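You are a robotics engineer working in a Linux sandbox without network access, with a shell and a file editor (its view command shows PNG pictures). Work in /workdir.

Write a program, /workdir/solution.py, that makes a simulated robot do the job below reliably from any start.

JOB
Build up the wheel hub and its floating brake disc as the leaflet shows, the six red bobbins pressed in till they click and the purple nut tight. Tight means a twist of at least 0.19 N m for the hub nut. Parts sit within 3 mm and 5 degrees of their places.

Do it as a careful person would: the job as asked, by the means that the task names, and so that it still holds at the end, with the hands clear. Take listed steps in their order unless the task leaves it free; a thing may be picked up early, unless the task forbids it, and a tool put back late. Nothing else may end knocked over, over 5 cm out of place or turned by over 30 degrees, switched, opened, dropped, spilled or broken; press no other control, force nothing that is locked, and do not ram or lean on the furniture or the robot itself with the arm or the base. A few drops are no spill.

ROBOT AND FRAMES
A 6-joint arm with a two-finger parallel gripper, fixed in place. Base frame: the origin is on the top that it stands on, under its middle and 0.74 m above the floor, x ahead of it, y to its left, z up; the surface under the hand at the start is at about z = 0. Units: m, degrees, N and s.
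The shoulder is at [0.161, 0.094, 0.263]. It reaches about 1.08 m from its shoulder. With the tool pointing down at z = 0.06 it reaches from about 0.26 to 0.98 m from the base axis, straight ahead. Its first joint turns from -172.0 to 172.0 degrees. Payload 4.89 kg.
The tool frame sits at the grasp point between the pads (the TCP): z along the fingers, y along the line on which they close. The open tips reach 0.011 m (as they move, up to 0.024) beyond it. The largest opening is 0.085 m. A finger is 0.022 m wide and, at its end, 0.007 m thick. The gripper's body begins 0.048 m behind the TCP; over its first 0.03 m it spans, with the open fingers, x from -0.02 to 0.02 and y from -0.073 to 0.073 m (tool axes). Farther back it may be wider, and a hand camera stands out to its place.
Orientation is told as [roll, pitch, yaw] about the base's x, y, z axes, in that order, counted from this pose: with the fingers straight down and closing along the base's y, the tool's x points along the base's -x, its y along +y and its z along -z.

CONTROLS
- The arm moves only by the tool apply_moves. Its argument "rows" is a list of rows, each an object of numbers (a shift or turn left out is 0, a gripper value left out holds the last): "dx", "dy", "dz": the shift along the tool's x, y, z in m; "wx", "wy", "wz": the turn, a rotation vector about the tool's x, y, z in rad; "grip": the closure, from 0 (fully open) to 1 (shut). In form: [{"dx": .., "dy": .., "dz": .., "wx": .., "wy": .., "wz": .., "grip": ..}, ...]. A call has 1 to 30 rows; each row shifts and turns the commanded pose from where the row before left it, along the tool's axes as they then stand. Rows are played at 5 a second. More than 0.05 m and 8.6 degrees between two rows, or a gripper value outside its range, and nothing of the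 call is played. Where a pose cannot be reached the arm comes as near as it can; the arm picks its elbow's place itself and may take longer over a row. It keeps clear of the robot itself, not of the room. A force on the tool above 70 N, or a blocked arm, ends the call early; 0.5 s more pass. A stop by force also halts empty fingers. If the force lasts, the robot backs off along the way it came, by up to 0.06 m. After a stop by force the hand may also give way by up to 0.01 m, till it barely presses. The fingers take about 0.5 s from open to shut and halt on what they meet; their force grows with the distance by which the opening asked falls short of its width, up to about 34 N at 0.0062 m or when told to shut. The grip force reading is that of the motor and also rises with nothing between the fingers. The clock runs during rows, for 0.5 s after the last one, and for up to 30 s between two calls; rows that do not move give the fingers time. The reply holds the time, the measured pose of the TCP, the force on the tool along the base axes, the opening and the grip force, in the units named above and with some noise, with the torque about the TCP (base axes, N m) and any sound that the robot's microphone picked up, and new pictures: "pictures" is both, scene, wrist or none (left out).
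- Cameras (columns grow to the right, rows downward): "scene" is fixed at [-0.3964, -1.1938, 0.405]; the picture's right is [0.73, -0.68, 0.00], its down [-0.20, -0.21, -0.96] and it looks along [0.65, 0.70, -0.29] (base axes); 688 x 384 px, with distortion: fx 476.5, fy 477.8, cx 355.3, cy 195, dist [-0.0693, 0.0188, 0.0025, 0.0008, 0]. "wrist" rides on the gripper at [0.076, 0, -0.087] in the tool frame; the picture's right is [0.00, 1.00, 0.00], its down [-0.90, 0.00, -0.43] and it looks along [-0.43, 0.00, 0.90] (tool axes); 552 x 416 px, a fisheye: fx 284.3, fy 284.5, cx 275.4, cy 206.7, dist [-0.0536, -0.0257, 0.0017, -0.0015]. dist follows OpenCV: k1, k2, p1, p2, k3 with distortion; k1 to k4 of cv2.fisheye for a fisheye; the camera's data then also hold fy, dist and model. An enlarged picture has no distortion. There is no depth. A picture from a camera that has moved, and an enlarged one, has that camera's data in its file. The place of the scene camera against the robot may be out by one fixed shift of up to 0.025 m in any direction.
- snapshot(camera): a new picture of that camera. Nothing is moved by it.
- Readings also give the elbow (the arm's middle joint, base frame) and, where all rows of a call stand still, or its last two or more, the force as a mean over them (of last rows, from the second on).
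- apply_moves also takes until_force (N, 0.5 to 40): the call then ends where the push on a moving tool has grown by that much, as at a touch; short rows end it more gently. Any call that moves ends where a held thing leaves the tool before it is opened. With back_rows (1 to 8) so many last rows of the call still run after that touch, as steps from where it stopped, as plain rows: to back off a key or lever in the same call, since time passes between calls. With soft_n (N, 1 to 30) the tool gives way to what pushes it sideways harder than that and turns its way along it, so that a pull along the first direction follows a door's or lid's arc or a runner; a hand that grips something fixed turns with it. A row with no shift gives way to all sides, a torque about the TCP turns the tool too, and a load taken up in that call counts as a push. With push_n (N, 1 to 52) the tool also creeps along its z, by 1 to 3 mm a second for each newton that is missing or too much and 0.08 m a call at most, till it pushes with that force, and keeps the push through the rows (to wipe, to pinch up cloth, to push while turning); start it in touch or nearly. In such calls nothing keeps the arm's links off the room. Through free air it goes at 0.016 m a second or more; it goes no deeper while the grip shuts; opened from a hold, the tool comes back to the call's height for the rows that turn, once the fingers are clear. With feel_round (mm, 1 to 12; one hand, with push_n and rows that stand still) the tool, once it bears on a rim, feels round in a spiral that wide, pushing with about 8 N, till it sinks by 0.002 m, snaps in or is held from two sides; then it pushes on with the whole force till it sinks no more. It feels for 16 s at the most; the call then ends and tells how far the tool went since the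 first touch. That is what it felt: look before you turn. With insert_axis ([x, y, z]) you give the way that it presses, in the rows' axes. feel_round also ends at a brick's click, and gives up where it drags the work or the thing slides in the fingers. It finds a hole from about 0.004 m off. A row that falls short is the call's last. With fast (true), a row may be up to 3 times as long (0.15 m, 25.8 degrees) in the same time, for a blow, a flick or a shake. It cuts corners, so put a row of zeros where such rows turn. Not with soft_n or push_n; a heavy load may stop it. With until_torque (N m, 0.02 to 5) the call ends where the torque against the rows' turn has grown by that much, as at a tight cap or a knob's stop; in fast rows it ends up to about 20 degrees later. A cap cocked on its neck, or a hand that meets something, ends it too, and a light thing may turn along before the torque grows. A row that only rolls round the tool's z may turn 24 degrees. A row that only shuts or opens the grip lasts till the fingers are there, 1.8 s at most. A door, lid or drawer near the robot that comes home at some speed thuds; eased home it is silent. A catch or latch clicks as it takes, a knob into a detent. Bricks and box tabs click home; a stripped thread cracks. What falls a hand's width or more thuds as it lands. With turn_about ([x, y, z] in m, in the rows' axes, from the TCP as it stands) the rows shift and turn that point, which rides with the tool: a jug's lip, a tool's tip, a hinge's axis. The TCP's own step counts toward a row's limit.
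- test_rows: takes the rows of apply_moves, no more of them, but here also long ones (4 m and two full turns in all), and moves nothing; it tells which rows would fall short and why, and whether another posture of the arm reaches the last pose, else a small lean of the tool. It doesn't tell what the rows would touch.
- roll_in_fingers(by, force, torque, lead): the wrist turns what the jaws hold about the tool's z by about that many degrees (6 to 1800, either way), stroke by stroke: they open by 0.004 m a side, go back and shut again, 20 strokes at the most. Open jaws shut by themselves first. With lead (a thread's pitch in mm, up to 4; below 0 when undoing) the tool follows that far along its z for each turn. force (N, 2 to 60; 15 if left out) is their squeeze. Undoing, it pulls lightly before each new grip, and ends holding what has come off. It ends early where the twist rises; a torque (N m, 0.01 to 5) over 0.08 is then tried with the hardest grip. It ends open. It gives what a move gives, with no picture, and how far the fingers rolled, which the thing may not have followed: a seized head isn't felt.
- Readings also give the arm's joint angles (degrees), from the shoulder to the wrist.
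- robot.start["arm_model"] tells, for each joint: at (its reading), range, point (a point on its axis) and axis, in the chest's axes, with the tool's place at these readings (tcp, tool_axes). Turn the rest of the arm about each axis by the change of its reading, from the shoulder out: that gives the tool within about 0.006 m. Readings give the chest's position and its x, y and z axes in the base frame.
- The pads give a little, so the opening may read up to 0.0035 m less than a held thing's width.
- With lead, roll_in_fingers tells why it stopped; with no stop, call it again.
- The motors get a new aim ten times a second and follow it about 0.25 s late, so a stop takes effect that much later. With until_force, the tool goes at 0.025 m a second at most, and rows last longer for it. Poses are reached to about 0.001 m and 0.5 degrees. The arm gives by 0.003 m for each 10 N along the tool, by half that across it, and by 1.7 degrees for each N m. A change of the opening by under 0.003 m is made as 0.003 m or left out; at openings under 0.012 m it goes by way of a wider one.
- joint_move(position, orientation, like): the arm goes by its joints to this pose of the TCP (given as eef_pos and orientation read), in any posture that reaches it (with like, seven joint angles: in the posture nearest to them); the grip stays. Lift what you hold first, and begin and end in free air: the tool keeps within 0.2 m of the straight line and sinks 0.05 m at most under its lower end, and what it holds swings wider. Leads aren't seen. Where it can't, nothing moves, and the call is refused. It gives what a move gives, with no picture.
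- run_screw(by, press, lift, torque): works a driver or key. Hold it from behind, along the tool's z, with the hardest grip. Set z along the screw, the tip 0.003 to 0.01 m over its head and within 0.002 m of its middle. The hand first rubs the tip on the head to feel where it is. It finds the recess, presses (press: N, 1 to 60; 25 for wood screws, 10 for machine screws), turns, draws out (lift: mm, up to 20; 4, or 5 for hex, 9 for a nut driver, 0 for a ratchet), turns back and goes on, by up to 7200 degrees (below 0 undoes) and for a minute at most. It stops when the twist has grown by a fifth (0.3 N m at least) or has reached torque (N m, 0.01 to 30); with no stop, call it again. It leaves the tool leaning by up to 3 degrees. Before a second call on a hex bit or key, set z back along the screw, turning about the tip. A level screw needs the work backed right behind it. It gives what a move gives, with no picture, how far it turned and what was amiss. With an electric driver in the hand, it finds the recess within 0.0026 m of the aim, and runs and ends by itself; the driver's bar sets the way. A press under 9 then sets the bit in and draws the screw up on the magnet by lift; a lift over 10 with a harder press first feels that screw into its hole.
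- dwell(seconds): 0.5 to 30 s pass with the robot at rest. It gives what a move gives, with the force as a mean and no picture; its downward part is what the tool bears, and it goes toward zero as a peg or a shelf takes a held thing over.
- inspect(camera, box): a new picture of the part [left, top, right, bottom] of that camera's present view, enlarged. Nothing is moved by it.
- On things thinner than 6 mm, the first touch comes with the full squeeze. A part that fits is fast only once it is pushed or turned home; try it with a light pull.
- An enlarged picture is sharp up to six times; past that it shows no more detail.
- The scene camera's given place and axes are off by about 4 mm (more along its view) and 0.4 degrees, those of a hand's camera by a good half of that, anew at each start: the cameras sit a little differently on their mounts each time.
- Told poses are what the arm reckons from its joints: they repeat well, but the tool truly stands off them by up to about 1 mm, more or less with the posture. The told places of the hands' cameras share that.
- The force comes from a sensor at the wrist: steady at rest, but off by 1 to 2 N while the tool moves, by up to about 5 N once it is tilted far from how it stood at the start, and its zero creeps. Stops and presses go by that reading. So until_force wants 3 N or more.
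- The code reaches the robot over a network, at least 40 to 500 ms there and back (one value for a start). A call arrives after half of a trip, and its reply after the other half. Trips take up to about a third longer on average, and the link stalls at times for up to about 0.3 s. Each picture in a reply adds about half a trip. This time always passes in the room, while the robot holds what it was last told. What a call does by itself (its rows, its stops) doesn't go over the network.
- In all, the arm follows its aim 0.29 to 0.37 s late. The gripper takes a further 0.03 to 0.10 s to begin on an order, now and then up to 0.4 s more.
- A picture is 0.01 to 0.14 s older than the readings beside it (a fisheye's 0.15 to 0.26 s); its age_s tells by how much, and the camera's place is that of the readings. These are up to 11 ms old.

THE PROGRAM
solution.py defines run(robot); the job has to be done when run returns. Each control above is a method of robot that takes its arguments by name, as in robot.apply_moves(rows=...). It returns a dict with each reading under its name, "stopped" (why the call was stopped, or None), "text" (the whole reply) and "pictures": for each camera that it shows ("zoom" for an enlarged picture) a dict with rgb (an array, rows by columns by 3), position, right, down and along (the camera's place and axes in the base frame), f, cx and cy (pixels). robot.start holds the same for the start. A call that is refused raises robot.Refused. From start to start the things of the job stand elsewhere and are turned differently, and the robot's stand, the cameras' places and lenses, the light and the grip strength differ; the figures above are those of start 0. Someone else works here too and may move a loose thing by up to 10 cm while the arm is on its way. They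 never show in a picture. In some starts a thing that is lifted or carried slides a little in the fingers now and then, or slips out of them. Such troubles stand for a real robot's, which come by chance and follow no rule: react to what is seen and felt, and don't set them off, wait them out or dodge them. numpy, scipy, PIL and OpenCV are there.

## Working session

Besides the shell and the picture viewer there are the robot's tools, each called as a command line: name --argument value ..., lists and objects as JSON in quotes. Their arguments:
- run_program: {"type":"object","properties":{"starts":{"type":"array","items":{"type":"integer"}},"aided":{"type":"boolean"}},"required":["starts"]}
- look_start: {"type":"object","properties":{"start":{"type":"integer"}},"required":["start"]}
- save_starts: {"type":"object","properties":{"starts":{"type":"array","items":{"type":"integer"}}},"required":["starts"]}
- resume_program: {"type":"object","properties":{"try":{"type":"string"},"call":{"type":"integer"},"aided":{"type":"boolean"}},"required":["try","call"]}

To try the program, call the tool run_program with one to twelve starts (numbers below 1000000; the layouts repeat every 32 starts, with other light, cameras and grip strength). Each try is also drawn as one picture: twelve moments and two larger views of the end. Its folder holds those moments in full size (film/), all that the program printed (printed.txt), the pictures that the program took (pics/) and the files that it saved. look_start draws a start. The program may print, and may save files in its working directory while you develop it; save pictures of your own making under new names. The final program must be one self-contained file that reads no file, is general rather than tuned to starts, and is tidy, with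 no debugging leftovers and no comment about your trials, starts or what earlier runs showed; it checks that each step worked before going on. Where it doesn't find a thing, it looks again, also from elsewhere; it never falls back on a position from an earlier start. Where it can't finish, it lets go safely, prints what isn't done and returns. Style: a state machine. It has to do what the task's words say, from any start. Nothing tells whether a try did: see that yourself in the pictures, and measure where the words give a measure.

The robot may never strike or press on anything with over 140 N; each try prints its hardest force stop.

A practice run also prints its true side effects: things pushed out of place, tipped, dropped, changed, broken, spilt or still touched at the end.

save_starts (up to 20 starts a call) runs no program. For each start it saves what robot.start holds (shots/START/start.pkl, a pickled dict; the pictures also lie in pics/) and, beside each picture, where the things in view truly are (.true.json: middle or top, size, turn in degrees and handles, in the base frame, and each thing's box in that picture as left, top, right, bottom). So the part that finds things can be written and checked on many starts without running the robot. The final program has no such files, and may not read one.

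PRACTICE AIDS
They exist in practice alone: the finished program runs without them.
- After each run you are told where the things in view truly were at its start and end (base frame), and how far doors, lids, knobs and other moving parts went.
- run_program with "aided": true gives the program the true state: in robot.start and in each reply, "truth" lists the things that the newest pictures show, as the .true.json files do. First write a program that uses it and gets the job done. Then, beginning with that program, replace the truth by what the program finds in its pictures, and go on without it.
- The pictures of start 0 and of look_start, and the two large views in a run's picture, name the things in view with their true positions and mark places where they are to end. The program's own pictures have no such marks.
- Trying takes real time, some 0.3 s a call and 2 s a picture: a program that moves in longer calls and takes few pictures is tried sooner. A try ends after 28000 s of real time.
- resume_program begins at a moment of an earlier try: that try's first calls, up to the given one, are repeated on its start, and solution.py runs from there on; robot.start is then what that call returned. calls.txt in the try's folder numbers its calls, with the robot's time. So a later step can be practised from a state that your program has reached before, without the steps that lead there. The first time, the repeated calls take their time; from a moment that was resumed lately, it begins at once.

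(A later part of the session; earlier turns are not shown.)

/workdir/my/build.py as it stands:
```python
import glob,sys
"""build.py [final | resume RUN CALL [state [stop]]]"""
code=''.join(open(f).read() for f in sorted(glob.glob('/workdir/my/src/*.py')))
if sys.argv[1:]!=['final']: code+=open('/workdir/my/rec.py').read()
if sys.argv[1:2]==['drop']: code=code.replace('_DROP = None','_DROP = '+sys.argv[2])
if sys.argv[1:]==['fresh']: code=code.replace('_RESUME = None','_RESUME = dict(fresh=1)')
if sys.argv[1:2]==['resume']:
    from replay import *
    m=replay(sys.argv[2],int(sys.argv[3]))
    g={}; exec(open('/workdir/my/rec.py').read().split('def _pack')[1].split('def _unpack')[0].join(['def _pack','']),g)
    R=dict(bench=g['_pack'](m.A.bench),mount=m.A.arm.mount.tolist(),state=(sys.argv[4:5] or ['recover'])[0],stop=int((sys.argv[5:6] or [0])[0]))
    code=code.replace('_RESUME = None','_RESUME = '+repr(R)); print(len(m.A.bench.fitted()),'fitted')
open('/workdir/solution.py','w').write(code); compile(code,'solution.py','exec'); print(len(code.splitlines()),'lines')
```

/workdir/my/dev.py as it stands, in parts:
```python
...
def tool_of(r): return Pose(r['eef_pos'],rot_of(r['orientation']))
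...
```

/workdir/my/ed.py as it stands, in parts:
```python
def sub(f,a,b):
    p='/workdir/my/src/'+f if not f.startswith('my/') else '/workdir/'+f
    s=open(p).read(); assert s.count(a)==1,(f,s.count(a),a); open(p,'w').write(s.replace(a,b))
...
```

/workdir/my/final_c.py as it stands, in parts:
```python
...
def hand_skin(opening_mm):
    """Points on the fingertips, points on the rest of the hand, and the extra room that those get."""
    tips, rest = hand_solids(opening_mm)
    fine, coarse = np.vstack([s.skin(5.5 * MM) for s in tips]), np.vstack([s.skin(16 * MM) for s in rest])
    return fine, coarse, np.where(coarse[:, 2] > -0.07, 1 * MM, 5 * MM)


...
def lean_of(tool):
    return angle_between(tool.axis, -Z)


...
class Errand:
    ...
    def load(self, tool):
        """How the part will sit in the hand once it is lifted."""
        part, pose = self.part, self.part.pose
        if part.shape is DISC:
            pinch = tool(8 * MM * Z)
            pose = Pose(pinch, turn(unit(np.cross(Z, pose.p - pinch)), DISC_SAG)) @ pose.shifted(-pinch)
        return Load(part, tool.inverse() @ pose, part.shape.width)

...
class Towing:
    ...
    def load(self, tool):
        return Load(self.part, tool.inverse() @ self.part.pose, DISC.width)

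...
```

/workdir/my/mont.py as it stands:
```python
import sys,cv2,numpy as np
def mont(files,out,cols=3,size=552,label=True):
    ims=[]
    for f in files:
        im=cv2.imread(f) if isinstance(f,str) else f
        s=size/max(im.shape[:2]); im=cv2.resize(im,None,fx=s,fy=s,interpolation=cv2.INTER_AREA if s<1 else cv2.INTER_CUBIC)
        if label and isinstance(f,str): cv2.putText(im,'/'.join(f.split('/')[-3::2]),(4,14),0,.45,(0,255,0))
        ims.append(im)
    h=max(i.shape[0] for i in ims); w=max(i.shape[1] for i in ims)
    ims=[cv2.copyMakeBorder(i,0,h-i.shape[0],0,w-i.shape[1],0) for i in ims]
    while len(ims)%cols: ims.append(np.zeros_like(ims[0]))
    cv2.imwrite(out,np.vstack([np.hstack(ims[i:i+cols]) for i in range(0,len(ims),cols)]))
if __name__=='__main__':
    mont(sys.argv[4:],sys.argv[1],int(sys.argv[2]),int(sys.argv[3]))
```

```bash
cd /workdir; cat my/src/c_robot.py; sed -n 95,400p my/src/g_plan.py
```

```text
# ---------------------------------------------------------------------------------------------
# The robot's own body
# ---------------------------------------------------------------------------------------------

BASE_AXIS = np.array([0.060, 0.0, 0.263])
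UPPER_ARM, FOREARM, WRIST_LINK, TOOL_LENGTH = 0.425, 0.392, 0.100, 0.242
UPPER_ARM_OFFSET, WRIST_OFFSET = 0.138, 0.134
ELBOW_RADIUS = 0.088
POST = np.array([-0.082, -0.173, 0.0])
STAND = [box((-130, 152), (-217, 130), (55, 97)), tube(0, 105, (0, 60)), tube(0, 85, (90, 350), BASE_AXIS / MM),
         tube(0, 42, (90, 1200), POST / MM)]
SHOULDER = tube(0, 75, (0, 232))
CAMERA_PLACE, CAMERA_SLANT = np.array([0.076, 0.0, -0.087]), 25.5
WIDE_OPEN = 0.085
PAD_HALF_WIDTH = 11 * MM


def closure(opening):
    """The gripper value that gives this opening."""
    return float(np.interp(opening / MM, [0, 8.3, 17, 25, 30, 42, 54, 64, 72, 85],
                           [1, 0.9, 0.8, 0.7, 0.65, 0.5, 0.36, 0.25, 0.15, 0]))


def tip_reach(opening):
    """How far the fingertips reach beyond the TCP at this opening."""
    return np.interp(opening / MM, [0, 25, 44, 54, 65, 75, 85], [24, 23.8, 22, 20.3, 18, 15, 11]) * MM


@lru_cache(None)
def hand_solids(opening_mm):
    """The fingertips and the rest of the hand, in the tool's frame."""
    w, t = opening_mm / 2, tip_reach(opening_mm * MM) / MM
    tip = [box((-11, 11), (w, w + 7), (t - 37.5, t)), box((-7.5, 7.5), (w + 7, w + 13.5), (t - 40, t - 6.5))]
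    links = [box((-19.5, 19.5), (w + 5, w + 16), (t - 56, t - 38)), box((-14, 14), (w + 16, w + 32), (t - 56, t - 38)),
             box((-19.5, 19.5), (min(w + 5, 30), w / 2 + 48), (-66, t - 56)), box((-14, 14), (30, 70), (-92, -66))]
    other_side = flat_pose(0 * Z, 180)
    body = [box((-20, 20), (-36, 36), (-80, -48)), tube(0, 38, (-200, -80)), box((-53, -31), (-17, 17), (-118, -82)),
            box((60, 96), (-17, 17), (-116, -80)), box((30, 70), (-15, 15), (-135, -105))]
    return tip + placed(tip, other_side), links + placed(links, other_side) + body


@lru_cache(None)
def hand_skin(opening_mm):
    """Points on the fingertips, points on the rest of the hand, and the extra room that those get."""
    tips, rest = hand_solids(opening_mm)
    fine, coarse = np.vstack([s.skin(5.5 * MM) for s in tips]), np.vstack([s.skin(16 * MM) for s in rest])
    return fine, coarse, np.where(coarse[:, 2] > -0.07, 1 * MM, 5 * MM)


@dataclass
class Posture:
    """What a tool pose asks of the arm."""
    strain: float           # 0 where the arm is at ease, 1 and more where it cannot go
    yaw: float              # the tool's yaw, counted on through the last joint's range
    balls: np.ndarray       # the forearm and the wrist, as rows of x, y, z and radius
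    elbow: np.ndarray       # the two ends of its housing, which could touch the wall
    shoulder: Solid         # its housing, which the hand could touch


def posture(tool):
    """Closed-form inverse kinematics with the elbow up."""
    wrist = tool.p - TOOL_LENGTH * tool.axis
    out = level_distance(wrist, BASE_AXIS)
    if out < WRIST_OFFSET + 0.02:
        return Posture(9, 0, np.array([[*wrist, 0.062]]), BASE_AXIS[None], SHOULDER)
    swivel = heading(wrist - BASE_AXIS) - np.degrees(np.arcsin(WRIST_OFFSET / out))
    ahead, side = bearing_to(swivel), bearing_to(swivel + 90)
    back = unit(np.cross(side, tool.axis))
    knuckle = wrist + WRIST_LINK * back - WRIST_OFFSET * side
    x, z = (knuckle - BASE_AXIS) @ ahead, knuckle[2] - BASE_AXIS[2]
    cosine = (x * x + z * z - UPPER_ARM ** 2 - FOREARM ** 2) / (2 * UPPER_ARM * FOREARM)
    bend = np.arccos(np.clip(cosine, -1, 1))
    shoulder = np.arctan2(x, z) - np.arctan2(FOREARM * np.sin(bend), UPPER_ARM + FOREARM * np.cos(bend))
    pitch = wrap(np.degrees(shoulder + bend + np.arctan2(-back[2], -back @ ahead)) - 100) + 100
    roll = np.degrees(np.arctan2(-back @ tool.R[:, 1], back @ tool.R[:, 0]))
    elbow = BASE_AXIS + UPPER_ARM * (np.sin(shoulder) * ahead + np.cos(shoulder) * Z)
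    forearm, upper_arm = np.linspace(elbow, knuckle, 9), np.linspace(elbow, BASE_AXIS, 6) + UPPER_ARM_OFFSET * side
    from_post = min(np.hypot(*(link - POST)[:, :2].T).min() - least for link, least in
                    ((forearm, 0.085), (np.linspace(elbow, upper_arm[0], 5), 0.102), (upper_arm, 0.117)))
    strain = max(0, (cosine - 0.8) / 0.17, (np.degrees(bend) - 142) / 15.5, (abs(roll) - 145) / 25,
                 (abs(swivel) - 145) / 20, (abs(pitch - 103) - 140) / 20,
                 (abs(angle_between(side, tool.axis) - 90) - 45) / 25, 1 - from_post / 0.035)
    balls = np.vstack([np.c_[forearm[3:], np.full(6, 0.05)],
                       np.c_[np.linspace(knuckle, wrist + WRIST_LINK * back, 3), np.full(3, 0.062)],
                       [[*wrist, 0.062], [*(wrist + 0.05 * tool.axis), 0.05]]])
    housing = SHOULDER.at(Pose(BASE_AXIS, np.array([Z, ahead, side]).T))
    yaw = swivel - roll + wrap(tool.yaw - swivel + roll)
    return Posture(strain, yaw, balls, np.array([elbow, elbow + 0.17 * side]), housing)


def glide(start, end, shares):
    """Poses on the way between two tool poses, turning the way that the last joint allows."""
    spin = posture(end).yaw - posture(start).yaw
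    unspun = Pose(end.p, turn(Z, -spin) @ end.R)
    poses = [start.toward(unspun, share) for share in shares]
    return [Pose(pose.p, turn(Z, spin * share) @ pose.R) for pose, share in zip(poses, shares)]


def steps_between(start, end, shift, degrees):
    """How many steps of at most this shift and turn lead from one tool pose to another."""
    angle = abs(posture(end).yaw - posture(start).yaw) + angle_between(start.axis, end.axis)
    return max(1, math.ceil(max(start.distance_to(end) / shift, angle / degrees)))


def traced(path, shift, degrees):
    """The poses along a path of tool poses, in steps of at most this shift and turn."""
    poses = [path[0]]
    for start, end in zip(path, path[1:]):
        poses += glide(start, end, np.linspace(0, 1, 1 + steps_between(start, end, shift, degrees))[1:])
    return poses


        return [flat_pose(place + shape.travel * Z, a) for place in places for a in range(0, 360, 15)]

    def is_seated(self, part):
        """Whether a part sits in its place; a bobbin may still want its press, the nut its turns."""
        sunk = part.shape.travel + 2 * MM
        proud, tilt = {BOBBIN: (2.5 * MM, 10), NUT: (2.5 * MM, 6)}.get(part.shape, (1.5 * MM, 3.5))
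        yaw = {CARRIER: 2.5, DISC: 0.7}.get(part.shape, 360)
        return part.pose.tilt < tilt and any(
            level_distance(part.pose.p, seat.p) < 2 * MM and -sunk < part.pose.p[2] - seat.p[2] < proud
            and abs(wrap(part.pose.yaw - seat.yaw)) < yaw for seat in self.seats(part.shape))

    def on_spindle(self, part):
        return part.shape not in (DISC, BOBBIN) and self.from_hub(part.pose.p) < 0.015

    def heights_at(self, part):
        """The lowest and the highest that a part can lie, going by where it is."""
        if self.on_spindle(part):
            return self.stack_top[2], self.level + SPINDLE_TOP
        return self.level, self.level + (0.08 if self.from_hub(part.pose.p) < DISC.radius else 0.045)

    def free_spots(self, part, count=5):
        """Places on the table, nearest first, with room for a part and for the fingers round it."""
        steps = np.arange(-0.6, 0.6, 0.02)
        spots = np.array([self.hub((x, y, 0)) for x in steps for y in steps])
        room = np.min([distance_to_any(self.solids(part), spots + z * Z, 0.2) for z in (0.01, 0.06)], axis=0)
        radius = max(part.shape.radius, 0.02)
        cost = np.linalg.norm(spots - part.middle, axis=1) + 8 * np.maximum(0, radius + 0.06 - room)
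        good = (room > radius + 0.025) & (np.linalg.norm(spots - self.hub.p, axis=1) > radius + 0.15)
        chosen, whole = [part.middle], Room(self, part)
        for spot in spots[good][np.argsort(cost[good])]:
            above = [Pose(spot + z * Z, tool_axes(heading(spot))) for z in (0.15, 0.03)]
            if (self.from_edge(spot) > radius + 0.07 and all(math.dist(spot, other) > 0.05 for other in chosen)
                    and all(posture(tool).strain < 0.25 and whole.for_hand(tool, WIDE_OPEN) > 0.01 for tool in above)):
                chosen.append(spot)
                if len(chosen) > count:
                    break
        return chosen[1:]

    def lift_over(self, pose):
        """How far a part has to rise from a pose to be free to travel."""
        round_spindle = self.from_hub(pose.p) < 0.045 and pose.p[2] > self.level + 0.03
        return self.level + SPINDLE_TOP + 10 * MM - pose.p[2] if round_spindle else HOVER - 10 * MM


@dataclass
class Load:
    """A part in the hand; grip is its pose in the tool's frame, width its size between the fingers."""
    part: Part
    grip: Pose
    width: float

    def tool_for(self, pose):
        return pose @ self.grip.inverse()

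    def tipped(self, tool, degrees):
        """The tool pose that tips a part up about the point of its rim that is farthest from the fingers."""
        pose = tool @ self.grip
        inward = pose.R @ unit(self.grip.inverse().p * [-1, -1, 0])
        hinge = pose.p + self.part.shape.radius * inward
        return Pose(hinge, turn(np.cross(pose.axis, inward), degrees)) @ tool.shifted(-hinge)


@dataclass
class Berth:
    """A tool pose with room for the fingers to open, and the way in or out."""
    tool: Pose
    opening: float
    back: np.ndarray
    cost: float

    @property
    def hover(self):
        return self.tool.shifted(self.back)


class Room:
    """The free space on a bench, with some of its parts left out."""

    def __init__(self, bench, *without):
        self.bench, self.level, self.solids = bench, bench.level, bench.solids(*without)
        self.wall = WALL.at(bench.hub)

    def for_hand(self, tool, opening, most_strain=1.0):
        """The least gap round the hand and the arm; negative if they cannot be there."""
        stance = posture(tool)
        tips, rest, extra = hand_skin(round(opening / MM))
        tips, rest, balls = tool(tips), tool(rest), stance.balls
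        if stance.strain >= most_strain or tips[:, 2].min() < self.level + 0.6 * MM:
            return -1.0
        near_hand = self.solids + [stance.shoulder]
        gaps = [distance_to_any(near_hand, tips, 0.02),
                np.minimum(distance_to_any(near_hand, rest, 0.025), rest[:, 2] - self.level) - extra,
                np.minimum(distance_to_any(self.solids, balls[:, :3], 0.09), balls[:, 2] - self.level) - balls[:, 3],
                self.wall.distance(stance.elbow) - ELBOW_RADIUS]
        return min(gap.min() for gap in gaps)

    def for_load(self, tool, load):
        return distance_to_any(self.solids, (tool @ load.grip)(load.part.shape.skin), 0.02).min() if load else 1.0

    def berth(self, tool, width, backs):
        """The best way for the fingers to come to something of this width or to leave it, or None."""
        shut, best = self.for_hand(tool, width), None
        if shut < LEAST_ROOM:
            return None
        for (rank, back), gap in itertools.product(enumerate(backs), (7 * MM, 4.5 * MM, 2.5 * MM)):
            room = shut
            for share in np.linspace(0, 1, 2 + int(np.linalg.norm(back) / 0.015)):
                if room >= LEAST_ROOM:
                    room = min(room, self.for_hand(tool.shifted(share * back), width + 2 * gap))
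            cost = 3 * max(0, 7 - min(room, gap) / MM) + max(0, 7 - gap / MM) + 2 * rank
            if room >= LEAST_ROOM and (best is None or cost < best.cost):
                best = Berth(tool, width + 2 * gap, back, cost)
            if best and best.opening > width + 2 * min(gap, room) - MM:
                break
        return best

    def lets_through(self, path, load):
        """Whether a held part can go along a path without coming much nearer to anything than it is."""
        least = min(2.5 * MM, distance_to_any(self.solids, load.part.pose(load.part.shape.skin)).min() - 0.7 * MM)
        poses = traced(path, 5 * MM, 5)[::-1]
        return (self.for_load(path[-1], load) > 3 * MM and all(self.for_load(tool, load) >= least for tool in poses)
                and all(self.for_hand(tool, load.width) >= LEAST_ROOM / 2 for tool in poses[::2]))

    def routes(self, start, end, opening, load=None):
        """Clear paths from one tool pose to another, the lowest and shortest first."""
        def gap(tool):
            return min(self.for_hand(tool, opening, most_strain), self.for_load(tool, load))

        def clear(tool):
            """Room is to grow with the distance from either end."""
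            return gap(tool) >= min(TRAVEL_ROOM, *(room - 1 * MM + 0.15 * tool.distance_to(at) for at, room in ends))

        def raised(tool, height):
            lowest = tool(hand_skin(round(opening / MM))[0])[:, 2].min()
            if load:
                lowest = min(lowest, (tool @ load.grip)(load.part.shape.skin)[:, 2].min())
            return tool.shifted(max(0, self.level + height - lowest) * Z)

        most_strain = max(1.0, posture(start).strain + 0.1)
        ends = [(start, max(gap(start), -2 * MM)), (end, max(gap(end), 0))]
        outward = unit(((start.p + end.p) / 2 - BASE_AXIS) * [1, 1, 0])
        detours = [0 * Z] + [far * (turn(Z, a) @ outward) for far in (0.1, 0.2) for a in (0, 90, 180, 270)]
        # An option has a height, a detour and a manner: both ends rise to the height, or only the far or the near one.
        options = itertools.product([0, 0.02, 0.04, 0.065, 0.095, 0.14, 0.2, 0.28], detours, (0.5, 0, 1))
        for rise, detour, manner in sorted(options, key=lambda o: o[0] + np.linalg.norm(o[1]) + 0.06 * (o[2] != 0.5)):
            a, b = raised(start, TRAVEL_HEIGHT + rise * (manner > 0)), raised(end, TRAVEL_HEIGHT + rise * (manner < 1))
            via = raised(Pose((a.p + b.p) / 2 + detour, glide(a, b, [manner])[0].R), TRAVEL_HEIGHT + rise)
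            path = ([start] + [a] * (a.distance_to(start) > MM) + [via] * bool(detour.any() or manner != 0.5)
                    + [b] * (b.distance_to(end) > MM) + [end])
            if all(posture(tool).strain < most_strain for tool in path[1:]):
                if all(map(clear, traced(path, 0.06, 35)[1:])) and all(map(clear, traced(path, 12 * MM, 7)[1:])):
                    yield path

    def viewpoints(self, here, target, radius, distance, slants, taken=()):
        """Tool poses, best first, that show a place from a side unlike those of the poses already taken."""
        marks = target + 4 * MM * Z + circle(radius / MM, 0, count=8)[:, :3]
        here_yaw, options = posture(here).yaw, []
        for yaw, (rank, slant), farther in itertools.product(range(0, 360, 15), enumerate(slants), (0, 0.05, 0.11)):
            axes = tool_axes(yaw, CAMERA_SLANT - slant)
            eye = target + (distance + farther) * (turn(Z, yaw) @ turn(Y, -slant) @ Z)
            tool = Pose(eye - axes @ CAMERA_PLACE, axes)
            stance = posture(tool)
            if stance.strain < 0.9:
                alike = sum(max(0, 75 - abs(wrap(yaw - other.yaw))) for other in taken)
                cost = 2 * alike + 15 * rank + 400 * farther + 40 * stance.strain + 0.12 * abs(stance.yaw - here_yaw)
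                options.append((cost, eye, tool))

        def judged(cost, eye, tool):
            low = tool.p[2] < self.level + 0.06
            if low or self.for_hand(tool, WIDE_OPEN) < TRAVEL_ROOM or self.for_hand(tool, 0) < 5 * MM:
                return None
            return cost + 150 * (1 - in_sight(eye, marks, self.solids).mean()), tool

        return best_first(options, judged, 60)


def high_ways(start, azimuth):
    """Paths, easiest first, that take the hand high over the table toward an azimuth. Some swivel off the post."""
    def strain(path):
        return sum(posture(tool).strain ** 2 for tool in traced([start] + path, 0.02, 5)[2:])

    angle, paths = wrap(azimuth - heading(start.p)), []
    for swivel, share in itertools.product((0, 0.2, 0.4), (0.5, 0.75)):
        toward = heading(start.p) + share * angle
        paths.append([Pose(BASE_AXIS, turn(Z, swivel * angle)) @ start.shifted(-BASE_AXIS),
                      Pose(0.46 * bearing_to(toward) + 0.38 * Z, tool_axes(toward))])
    return sorted(paths, key=strain)


def best_first(options, judged, patience):
    """Goes through (cost, ...) options lazily, weighing a few at a time.

    judged gives an option's full cost and what to yield for it, or nothing to rule it out.
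    """
    waiting, order = [], itertools.count()
    for option in sorted(options, key=lambda option: option[0]):
        while waiting and (waiting[0][0] <= option[0] or len(waiting) >= patience):
            yield heapq.heappop(waiting)[2]
        verdict = judged(*option)
        if verdict:
            heapq.heappush(waiting, (verdict[0], next(order), verdict[1]))
    while waiting:
        yield heapq.heappop(waiting)[2]


def lean_of(tool):
    return angle_between(tool.axis, -Z)


def rim_frames(disc, level):
    """Grip frames on the disc's rim, between its tabs."""
    return [(disc.spun(a) @ Pose((0, 87 * MM, level))).spun(flip) for a in range(0, 360, 60) for flip in (0, 180)]


def grip_frames(part):
    """Frames on a part, each with its cost: the fingertips reach down to the origin and close along the y axis."""
    pose, shape = part.pose, part.shape
    if shape is DISC:
        return [(cost, frame) for level, cost in ((shape.tip_level, 0), (-6 * MM, 12))
                for frame in rim_frames(pose, level)]
    if pose.tilt < 40 or shape is not BOBBIN:
        return [(0, (pose @ Pose(shape.tip_level * Z)).spun(a)) for a in range(0, 360, 15)]
    if pose.tilt > 140:
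        return [(0, Pose(pose(18.3 * MM * Z), swing(Z, -pose.axis)).spun(a)) for a in range(0, 360, 15)]
    return [(0, flat_pose(pose(BOBBIN_HEAD) - depth * MM * Z, heading(pose.axis) + flip))
            for depth in (6.8, 4.5) for flip in (0, 180)]


def grasp_tool(frame, lean, width, cornered=0.27):
    """The tool pose for a grip frame. A leaning hand takes the part near the low corner of its pads."""
    along_pad = np.clip(cornered * lean, -8, 8) * MM
    axes = tool_axes(0, lean)
    raised = (PAD_HALF_WIDTH - abs(along_pad)) * abs(np.sin(np.radians(lean)))
    return frame @ Pose(raised * Z - axes @ [-along_pad, 0, tip_reach(width)], axes)


def resting_poses(load, tool, spots, righting):
    """Poses in which to set a part down. To right a bobbin that is on its head, it is toppled first."""
    pose = tool @ load.grip
    toppling = righting and pose.tilt > 140
    axes = (turn(tool.R[:, 1], 72) if toppling else swing(pose.axis, Z) if righting else np.eye(3)) @ pose.R
    tips = load.grip.inverse()(hand_skin(round(load.width / MM))[0])
    lift = max(3.5 * MM * toppling - (load.part.shape.skin @ axes[2]).min(), 1 * MM - (tips @ axes[2]).min())
    return [Pose(spot + lift * Z, turn(Z, a) @ axes) for spot in spots for a in range(0, 360, 20)]


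def placings(room, load, here, goals, most_lean, patience):
    """The goals, best first, at which the hand has room to let go, each with its berth."""
    def judged(cost, goal, tool):
        backs = [room.bench.lift_over(goal) * Z]
        berth = room.berth(tool, load.width, backs)
        return berth and (cost + berth.cost, (goal, berth))

    options, here_yaw = [], posture(here).yaw
    for goal in goals:
        tool = load.tool_for(goal)
        stance = posture(tool) if lean_of(tool) <= most_lean else None
        if stance and stance.strain < 0.9:
            cost = 20 * stance.strain + 0.03 * abs(stance.yaw - here_yaw) + 30 * here.distance_to(tool)
            options.append((cost, goal, tool))
    return best_first(options, judged, patience)


@dataclass
class Errand:
    """A part that is to be fitted, or else set down at one of some spots."""
    part: Part
    spots: list = None
    righting: bool = True
    width_play = 3.5 * MM

    def load(self, tool):
        """How the part will sit in the hand once it is lifted."""
        part, pose = self.part, self.part.pose
        if part.shape is DISC:
            pinch = tool(8 * MM * Z)
            pose = Pose(pinch, turn(unit(np.cross(Z, pose.p - pinch)), DISC_SAG)) @ pose.shifted(-pinch)
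        return Load(part, tool.inverse() @ pose, part.shape.width)

    def way_out(self, room, load):
        """The tool poses that lift the part clear, sliding it first if something overhangs it, or None."""
        pose = self.part.pose
        lift, eased = room.bench.lift_over(pose) * Z, load.tool_for(pose.shifted(4.5 * MM * Z))
        for slide in [0 * Z] + [far * MM * bearing_to(a) for far in (15, 30, 50, 80) for a in range(0, 360, 30)]:
            path = [eased, eased.shifted(slide), eased.shifted(slide + lift)]
            if room.lets_through(path, load):
                return path if slide.any() else path[::2]
        return None

    def placings(self, room, load, tool, patience=30):
        if self.spots is not None:
            return placings(room, load, tool, resting_poses(load, tool, self.spots, self.righting), 66, patience)
        most_lean = 42 if self.part.shape is DISC else 13
        return placings(room, load, tool, room.bench.seats(self.part.shape), most_lean, patience)

    def grasps(self, room, here):
        """The berths, best first, from which the part can be lifted and brought to a goal."""
        part, here_yaw = self.part, posture(here).yaw
        turning = self.righting and part.shape is BOBBIN and part.pose.tilt > 40
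        if turning:
            leans = [(lean, cornered) for lean in (-8, -15, -28, -35, -45, 45) for cornered in (0.1, 0.17)]
        else:
            leans = [(lean, 0.27) for lean in range(-40, 61, 10)]
        options = []
        for (cost, frame), (lean, cornered) in itertools.product(grip_frames(part), leans):
            tool = grasp_tool(frame, lean, part.shape.width, cornered)
```

```bash
cd /workdir; grep -n "tip_level\|^[A-Z_]* = Shape\|Shape(" my/src/b_shapes.py; sed -n 60,150p my/src/b_shapes.py | cut -c1-150; cd my; cat > t_close.py <<'E'
from dev import *
import os
rows=[]
for d in sorted(glob.glob('/workdir/runs/0[345]*/log.pkl')):
    L=pickle.load(open(d,'rb'))
    prev=None
    for n,(a,k,r) in enumerate(L):
        if a=='apply_moves' and len(k['rows'])==1 and k['rows'][0].get('grip')==1.0 and r['opening']>0.008 and prev is not None:
            t=tool_of(prev); tips=t(hand_skin(round(r['opening']/MM))[0])
            rows.append((d.split('/')[-2],n,r['opening']*1000,tips[:,2].min()*1000,lean_of(t),r.get('mean force',[0,0,0])[2]-prev.get('mean force',prev['contact_force'])[2],r['contact_force'][2]-prev['contact_force'][2],(r['eef_pos'][2]-prev['eef_pos'][2])*1000,bool(r['stopped'])))
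        if 'eef_pos' in r and a=='apply_moves': prev=r
pickle.dump(rows,open('/tmp/close.pkl','wb'))
A=np.array([r[2:] for r in rows],float)
print(len(A))
for lo,hi in ((8,20),(20,40),(40,47),(47,50),(50,53),(53,55),(55,60),(60,90)):
    B=A[(A[:,0]>=lo)&(A[:,0]<hi)&(A[:,1]<8)]
    if len(B): print(lo,hi,len(B),'tip z',np.percentile(B[:,1],[0,10,50,90]).round(1),'meanF',np.percentile(B[:,3],[50,90,99,100]).round(1),'endF',np.percentile(B[:,4],[50,90,99,100]).round(1),'stops',B[:,6].sum())
for r in sorted(rows,key=lambda r:-r[5])[:16]: print(r[0],r[1],*np.round(r[2:8],1))
E
python3 t_close.py
```

```text
116:    tip_level: float = 0                # how far down the fingertips go there
138:    return Shape(name, [tube(bore, radius, (0, height))], edges, other_edges, period,
139:                 width=2 * radius * MM, tip_level=height / 4 * MM, travel=travel * MM)
143:CARRIER = Shape(
147:    period=120, width=54 * MM, tip_level=11 * MM)
148:DISC = Shape(
153:    period=60, width=26 * MM, tip_level=-11.5 * MM)
156:BOBBIN = Shape(
159:    width=17 * MM, tip_level=12.3 * MM, travel=1.4 * MM)
167:HOLE = Shape("hole", [], circle(5.15, 0))
171:STUDS = Shape("studs", [tube(0, 4, (36, 48.5), 39 * bearing_to(a)) for a in (0, 120, 240)], None,
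173:HUB = Shape(
180:BOARD = Shape("bobbin board", [box((-20, 20), (-135, 135), (0, 18))], None, rectangle((-20, 20), (-135, 135), 18, 20))
182:DISC_REST = Shape("disc rest", [box((-53, -37), (-95, 95), (0, 22)), box((37, 53), (-95, 95), (0, 22)),
186:LEAFLET = Shape(
def placed(solids, pose):
    return [solid.at(pose) for solid in solids]


def distance_to_any(solids, points, enough=0.03):
    """How far each point lies from the nearest solid, up to a distance that is enough."""
    low, high = points.reshape(-1, 3).min(0), points.reshape(-1, 3).max(0)
    middle, reach = (low + high) / 2, math.dist(low, high) / 2 + enough
    gaps = np.full(points.shape[:-1], enough)
    for solid in solids:
        if math.dist(solid.centre, middle) < solid.reach + reach and solid.distance(middle) < reach:
            gaps = np.minimum(gaps, solid.distance(points))
    return gaps


# An outline is an array with one row per edge point: its place, then the edge's direction there.

def circle(radius, z, centre=(0, 0), count=40, arc=(0, 360)):
    a = np.radians(np.linspace(*arc, count, endpoint=False))
    points = np.c_[centre[0] + radius * np.cos(a), centre[1] + radius * np.sin(a), 0 * a + z]
    return np.c_[points * MM, -np.sin(a), np.cos(a), 0 * a]


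def polyline(corners, count):
    corners = np.array(corners, float) * MM
    share = (np.arange(count)[:, None] + 1) / (count + 1)
    return np.vstack([np.c_[a + share * (b - a), np.tile(unit(b - a), (count, 1))]
                      for a, b in zip(corners, corners[1:])])


def rectangle(x, y, z, count):
    return polyline([(x[i], y[j], z) for i, j in ((0, 0), (1, 0), (1, 1), (0, 1), (0, 0))], count)


def repeated(outline, times):
    return np.vstack([moved_outline(outline, flat_pose(0 * Z, 360 * k / times)) for k in range(times)])


def moved_outline(outline, pose):
    return np.hstack([pose(outline[:, :3]), outline[:, 3:] @ pose.R.T])


def teeth(count, root, tip, z):
    corners = [(-0.14, tip), (0.14, tip), (0.36, root), (0.64, root), (0.86, tip)]
    return repeated(polyline([bearing_to(a * 360 / count) * r + Z * z for a, r in corners], 1), count)


@dataclass(eq=False)
class Shape:
    """A kind of thing, with its origin in the middle of its underside."""
    name: str
    solids: list
    round_edges: np.ndarray = None      # edges that look the same however the thing is turned
    other_edges: np.ndarray = None
    period: float = 0                   # the turn that takes it into itself; 0 if it is round
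    width: float = 0                    # across the place where the fingers take it
    tip_level: float = 0                # how far down the fingertips go there
    travel: float = 0                   # how far it has to be driven on from where it comes to rest

    @cached_property
    def outline(self):
        return np.vstack([e for e in (self.round_edges, self.other_edges) if e is not None])

    @cached_property
    def radius(self):
        return max(np.abs([*s.low[:2], *s.high[:2]]).max() for s in self.solids)

    @cached_property
    def height(self):
        return max(s.high[2] for s in self.solids)

    @cached_property
    def skin(self):
        return np.vstack([s.skin(min(self.radius / 3, 9 * MM)) for s in self.solids])


def ring_shape(name, bore, radius, height, rims, other_edges=None, period=0, travel=0):
    edges = np.vstack([circle(r, z) for r, z in rims])
    return Shape(name, [tube(bore, radius, (0, height))], edges, other_edges, period,
                 width=2 * radius * MM, tip_level=height / 4 * MM, travel=travel * MM)


HOLE_CIRCLE = 63 * MM
CARRIER = Shape(
    "carrier", [tube(17.8, 27, (0, 19)), tube(26, 51.5, (0, 9))] + spokes((50, 72.5), (-10.5, 10.5), (0, 5)),
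    np.vstack([circle(26.2, 19), circle(18.5, 19), circle(51, 9, count=60)]),
    np.vstack([repeated(circle(5.2, 5, (63, 0), 14), 6), repeated(circle(4.5, 9, (0, 39), 20), 3)]),
    period=120, width=54 * MM, tip_level=11 * MM)
DISC = Shape(
    "brake disc", [tube(74, 100, (0, 4))] + spokes((52, 75), (-10, 10), (0, 4)),
    circle(100, 4, count=90),
1004
8 20 56 tip z [-0.3  1.1  1.8  4.2] meanF [0.1 0.4 1.6 2.1] endF [0.  0.4 1.9 2.9] stops 0.0
20 40 10 tip z [0.4 0.5 1.  3.8] meanF [0.2 1.2 1.3 1.3] endF [-0.1  2.3  2.5  2.5] stops 0.0
40 47 59 tip z [2.3 2.7 3.6 4.4] meanF [0.1 0.3 0.7 0.7] endF [0.1 0.3 0.7 0.9] stops 0.0
47 50 39 tip z [1.5 2.4 3.3 3.9] meanF [0.2 0.4 0.5 0.5] endF [0.1 0.3 0.5 0.5] stops 0.0
50 53 22 tip z [2.1 2.3 3.4 4.1] meanF [0.1 0.3 1.1 1.2] endF [0.  0.4 2.2 2.6] stops 0.0
53 55 118 tip z [0.4 1.2 2.3 3.1] meanF [0.2 0.6 2.2 2.3] endF [0.2 0.9 3.  3.2] stops 0.0
55 60 74 tip z [0.1 1.2 2.3 3. ] meanF [0.2 0.5 1.8 2.1] endF [0.1 0.7 2.9 3.3] stops 0.0
046_start334 146 54.0 21.4 23.0 2.7 5.5 0.5
047_start333 1012 48.6 48.2 0.4 2.3 4.1 0.3
038_start115 456 54.9 2.9 0.1 2.3 2.5 0.1
041_start327 75 54.2 2.7 0.0 2.2 2.8 0.0
035_start16 487 54.7 3.5 0.3 2.1 2.5 0.1
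036_start21 462 54.8 2.9 1.5 2.1 1.8 0.1
040_start218 207 10.4 2.7 44.4 2.1 2.9 1.3
041_start327 493 56.9 3.0 29.7 2.1 2.1 0.1
037_start105 585 54.2 2.5 0.5 2.0 3.2 0.2
035_start13 550 53.3 2.6 0.2 1.9 2.8 0.2
037_start108 511 58.1 47.6 0.1 1.9 2.7 0.1
035_start18 160 24.0 10.9 0.2 1.9 -0.4 0.0
041_start326 166 24.0 9.2 0.2 1.9 0.0 0.2
041_start331 138 24.5 10.6 9.8 1.7 0.7 -0.1
041_start328 298 16.8 13.0 0.4 1.7 2.1 -0.3
038_start132 99 54.0 12.1 0.3 1.7 2.2 0.0
```

```bash
cd /workdir; cat > solution.py <<'E'
import math
def run(robot):
    def show(t, r): print(t, r["eef_pos"], r["contact_force"], r.get("mean force"), r["opening"], (r["stopped"] or "")[:60])
    def up(mm):
        a = math.radians(19.8)
        return {"dz": -mm / 1000 * math.cos(a), "dx": mm / 1000 * math.sin(a)}
    for mm in (0, 0, -0.5, -0.5, -0.5, -0.5, -0.5):
        r = robot.apply_moves(rows=[up(mm), {}, {}])
        r = robot.apply_moves(rows=[{"grip": 1}]); show(f"close {mm}", r)
        r = robot.apply_moves(rows=[{"grip": 0.15}])
E
```

```text
(no output)
```

resume_program --try "050_start345" --call 455

```text
start 345: the program ran to its end; ended at 1059 s after 21 calls; force stops 2, the hardest at 70 N; side effects: none; picture: runs/059_start345/film.png
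truly, at the start (base frame, m): disc carrier middle [0.704, 0.421, 0.01], turned 81.0 degrees; floating brake disc middle [0.1, 0.256, 0.024], turned 11.0 degrees; toothed ring middle [0.313, 0.017, 0.005], turned -118.0 degrees; wheel bearing middle [0.875, 0.226, 0.005], turned -108.0 degrees; bearing spacer middle [0.747, 0.269, 0.008], turned -118.0 degrees; wheel bearing middle [0.543, -0.027, 0.005], turned -124.0 degrees; disc bobbin middle [0.419, 0.223, 0.018], turned 72.0 degrees; disc bobbin middle [0.505, 0.084, 0.01], turned -11.0 degrees; disc bobbin middle [0.618, 0.257, 0.01], turned -40.0 degrees; disc bobbin middle [0.317, 0.277, 0.01], turned -175.0 degrees; disc bobbin middle [0.244, 0.075, 0.01], turned 93.0 degrees; disc bobbin middle [0.465, 0.263, 0.018], turned 77.0 degrees; hub nut middle [0.838, 0.329, 0.006], turned 19.0 degrees; leaflet middle [0.376, 0.51, 0.133], turned 1.0 degrees; bobbin board middle [0.41, 0.13, 0.009], turned 0.0 degrees
truly, at the end (base frame, m): disc carrier middle [0.41, 0.28, 0.046], turned 120.0 degrees; floating brake disc middle [0.41, 0.28, 0.043], turned 0.0 degrees; toothed ring middle [0.313, 0.018, 0.005], turned -114.0 degrees; wheel bearing middle [0.875, 0.226, 0.005], turned -108.0 degrees; bearing spacer middle [0.747, 0.269, 0.008], turned -118.0 degrees; wheel bearing middle [0.543, -0.027, 0.005], turned -124.0 degrees; disc bobbin middle [0.379, 0.226, 0.045], turned -13.0 degrees; disc bobbin middle [0.442, 0.225, 0.045], turned -42.0 degrees; disc bobbin middle [0.347, 0.28, 0.045], turned -176.0 degrees; disc bobbin middle [0.442, 0.335, 0.045], turned 94.0 degrees; disc bobbin middle [0.473, 0.28, 0.045], turned 56.0 degrees; hub nut middle [0.838, 0.329, 0.006], turned 19.0 degrees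; bobbin board middle [0.41, 0.13, 0.009], turned 0.0 degrees; disc rest middle [0.1, 0.256, 0.011], turned 3.0 degrees
close 0 [0.3152, 0.0177, 0.0242] [-0.3, 0.5, 0.5] [0.21, 0.32, 0.84] 0.0567 
close 0 [0.3153, 0.0176, 0.0242] [0.2, 0.2, 0.9] [0.15, 0.37, 0.52] 0.0567 
close -0.5 [0.3156, 0.0175, 0.0232] [0.0, 0.9, 9.0] [0.26, 0.4, 0.6] 0.0567 
close -0.5 [0.3156, 0.0175, 0.023] [-0.1, 0.6, 2.9] [0.16, 0.25, 0.4] 0.0565 
close -0.5 [0.3155, 0.0174, 0.0225] [0.9, 0.2, -0.6] [0.15, 0.74, 1.14] 0.0565 
close -0.5 [0.3159, 0.0174, 0.0228] [1.2, -0.7, -0.2] [0.17, 0.56, 2.96] 0.0561 stopped in row 1: the force on the tool passed its limit at 
close -0.5 [0.3159, 0.0172, 0.0223] [-0.9, 3.6, 25.5] [0.34, 0.48, 5.08] 0.0565 stopped in row 1: the force on the tool passed its limit at
```

```bash
cd /workdir/my; sed -n 150,192p src/b_shapes.py | grep -n "ring_shape" ; cat > e35.py <<'E'
from ed import *
sub('b_shapes', 'tip_level=height / 4 * MM', 'tip_level=3.4 * MM')
E
cat ed.py; python3 e35.py; grep -n "tip_level=3.4" src/*.py; cd ..; python3 my/build.py
```

```text
12:TOOTHED_RING = ring_shape("toothed ring", 17.8, 29, 9, [(17.8, 9), (17.8, 0.3)], teeth(20, 26, 29, 9), period=18)
13:BEARING = ring_shape("bearing", 17.8, 27.5, 10,
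15:SPACER = ring_shape("spacer", 17.8, 22, 15, [(17.8, 14.3), (22, 14.3), (17.8, 1), (22, 1)])
16:NUT = ring_shape("nut", 16.55, 25, 12, [(16.55, 12), (16.55, 0.3)], teeth(12, 23.5, 25, 12), period=30, travel=6.5)
def sub(f,a,b):
    p='/workdir/my/src/'+f if not f.startswith('my/') else '/workdir/'+f
    s=open(p).read(); assert s.count(a)==1,(f,s.count(a),a); open(p,'w').write(s.replace(a,b))
def between(f,a,b,new):
    """replace from the start of a up to (not including) b"""
    p='/workdir/my/src/'+f if not f.startswith('my/') else '/workdir/'+f
    s=open(p).read(); assert s.count(a)==1,(f,s.count(a),a); i=s.index(a); j=s.index(b,i+1) if b else len(s); open(p,'w').write(s[:i]+new+s[j:])
2261 lines
Traceback (most recent call last):
  File "/workdir/my/e35.py", line 2, in <module>
    sub('b_shapes', 'tip_level=height / 4 * MM', 'tip_level=3.4 * MM')
    ~~~^^^^^^^^^^^^^^^^^^^^^^^^^^^^^^^^^^^^^^^^^^^^^^^^^^^^^^^^^^^^^^^
  File "/workdir/my/ed.py", line 3, in sub
    s=open(p).read(); assert s.count(a)==1,(f,s.count(a),a); open(p,'w').write(s.replace(a,b))
      ~~~~^^^
FileNotFoundError: [Errno 2] No such file or directory: '/workdir/my/src/b_shapes'
```

```bash
cd /workdir/my; cat > e35.py <<'E'
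from ed import *
sub('b_shapes.py', 'tip_level=height / 4 * MM', 'tip_level=3.3 * MM')
E
python3 e35.py; grep -n "tip_level=3.3" src/*.py; cd ..; python3 my/build.py
cat > my/ends.py <<'E'
"""ends.py: paste-free check is not possible; prints hitches and end lines of tries."""
import sys,glob
for d in sorted(glob.glob('/workdir/runs/'+sys.argv[1])):
    print(d.split('/')[-1],[l[9:].strip() for l in open(d+'/dev.txt') if l.startswith('Hitch')])
E
```

```text
src/b_shapes.py:139:                 width=2 * radius * MM, tip_level=3.3 * MM, travel=travel * MM)
2261 lines
```

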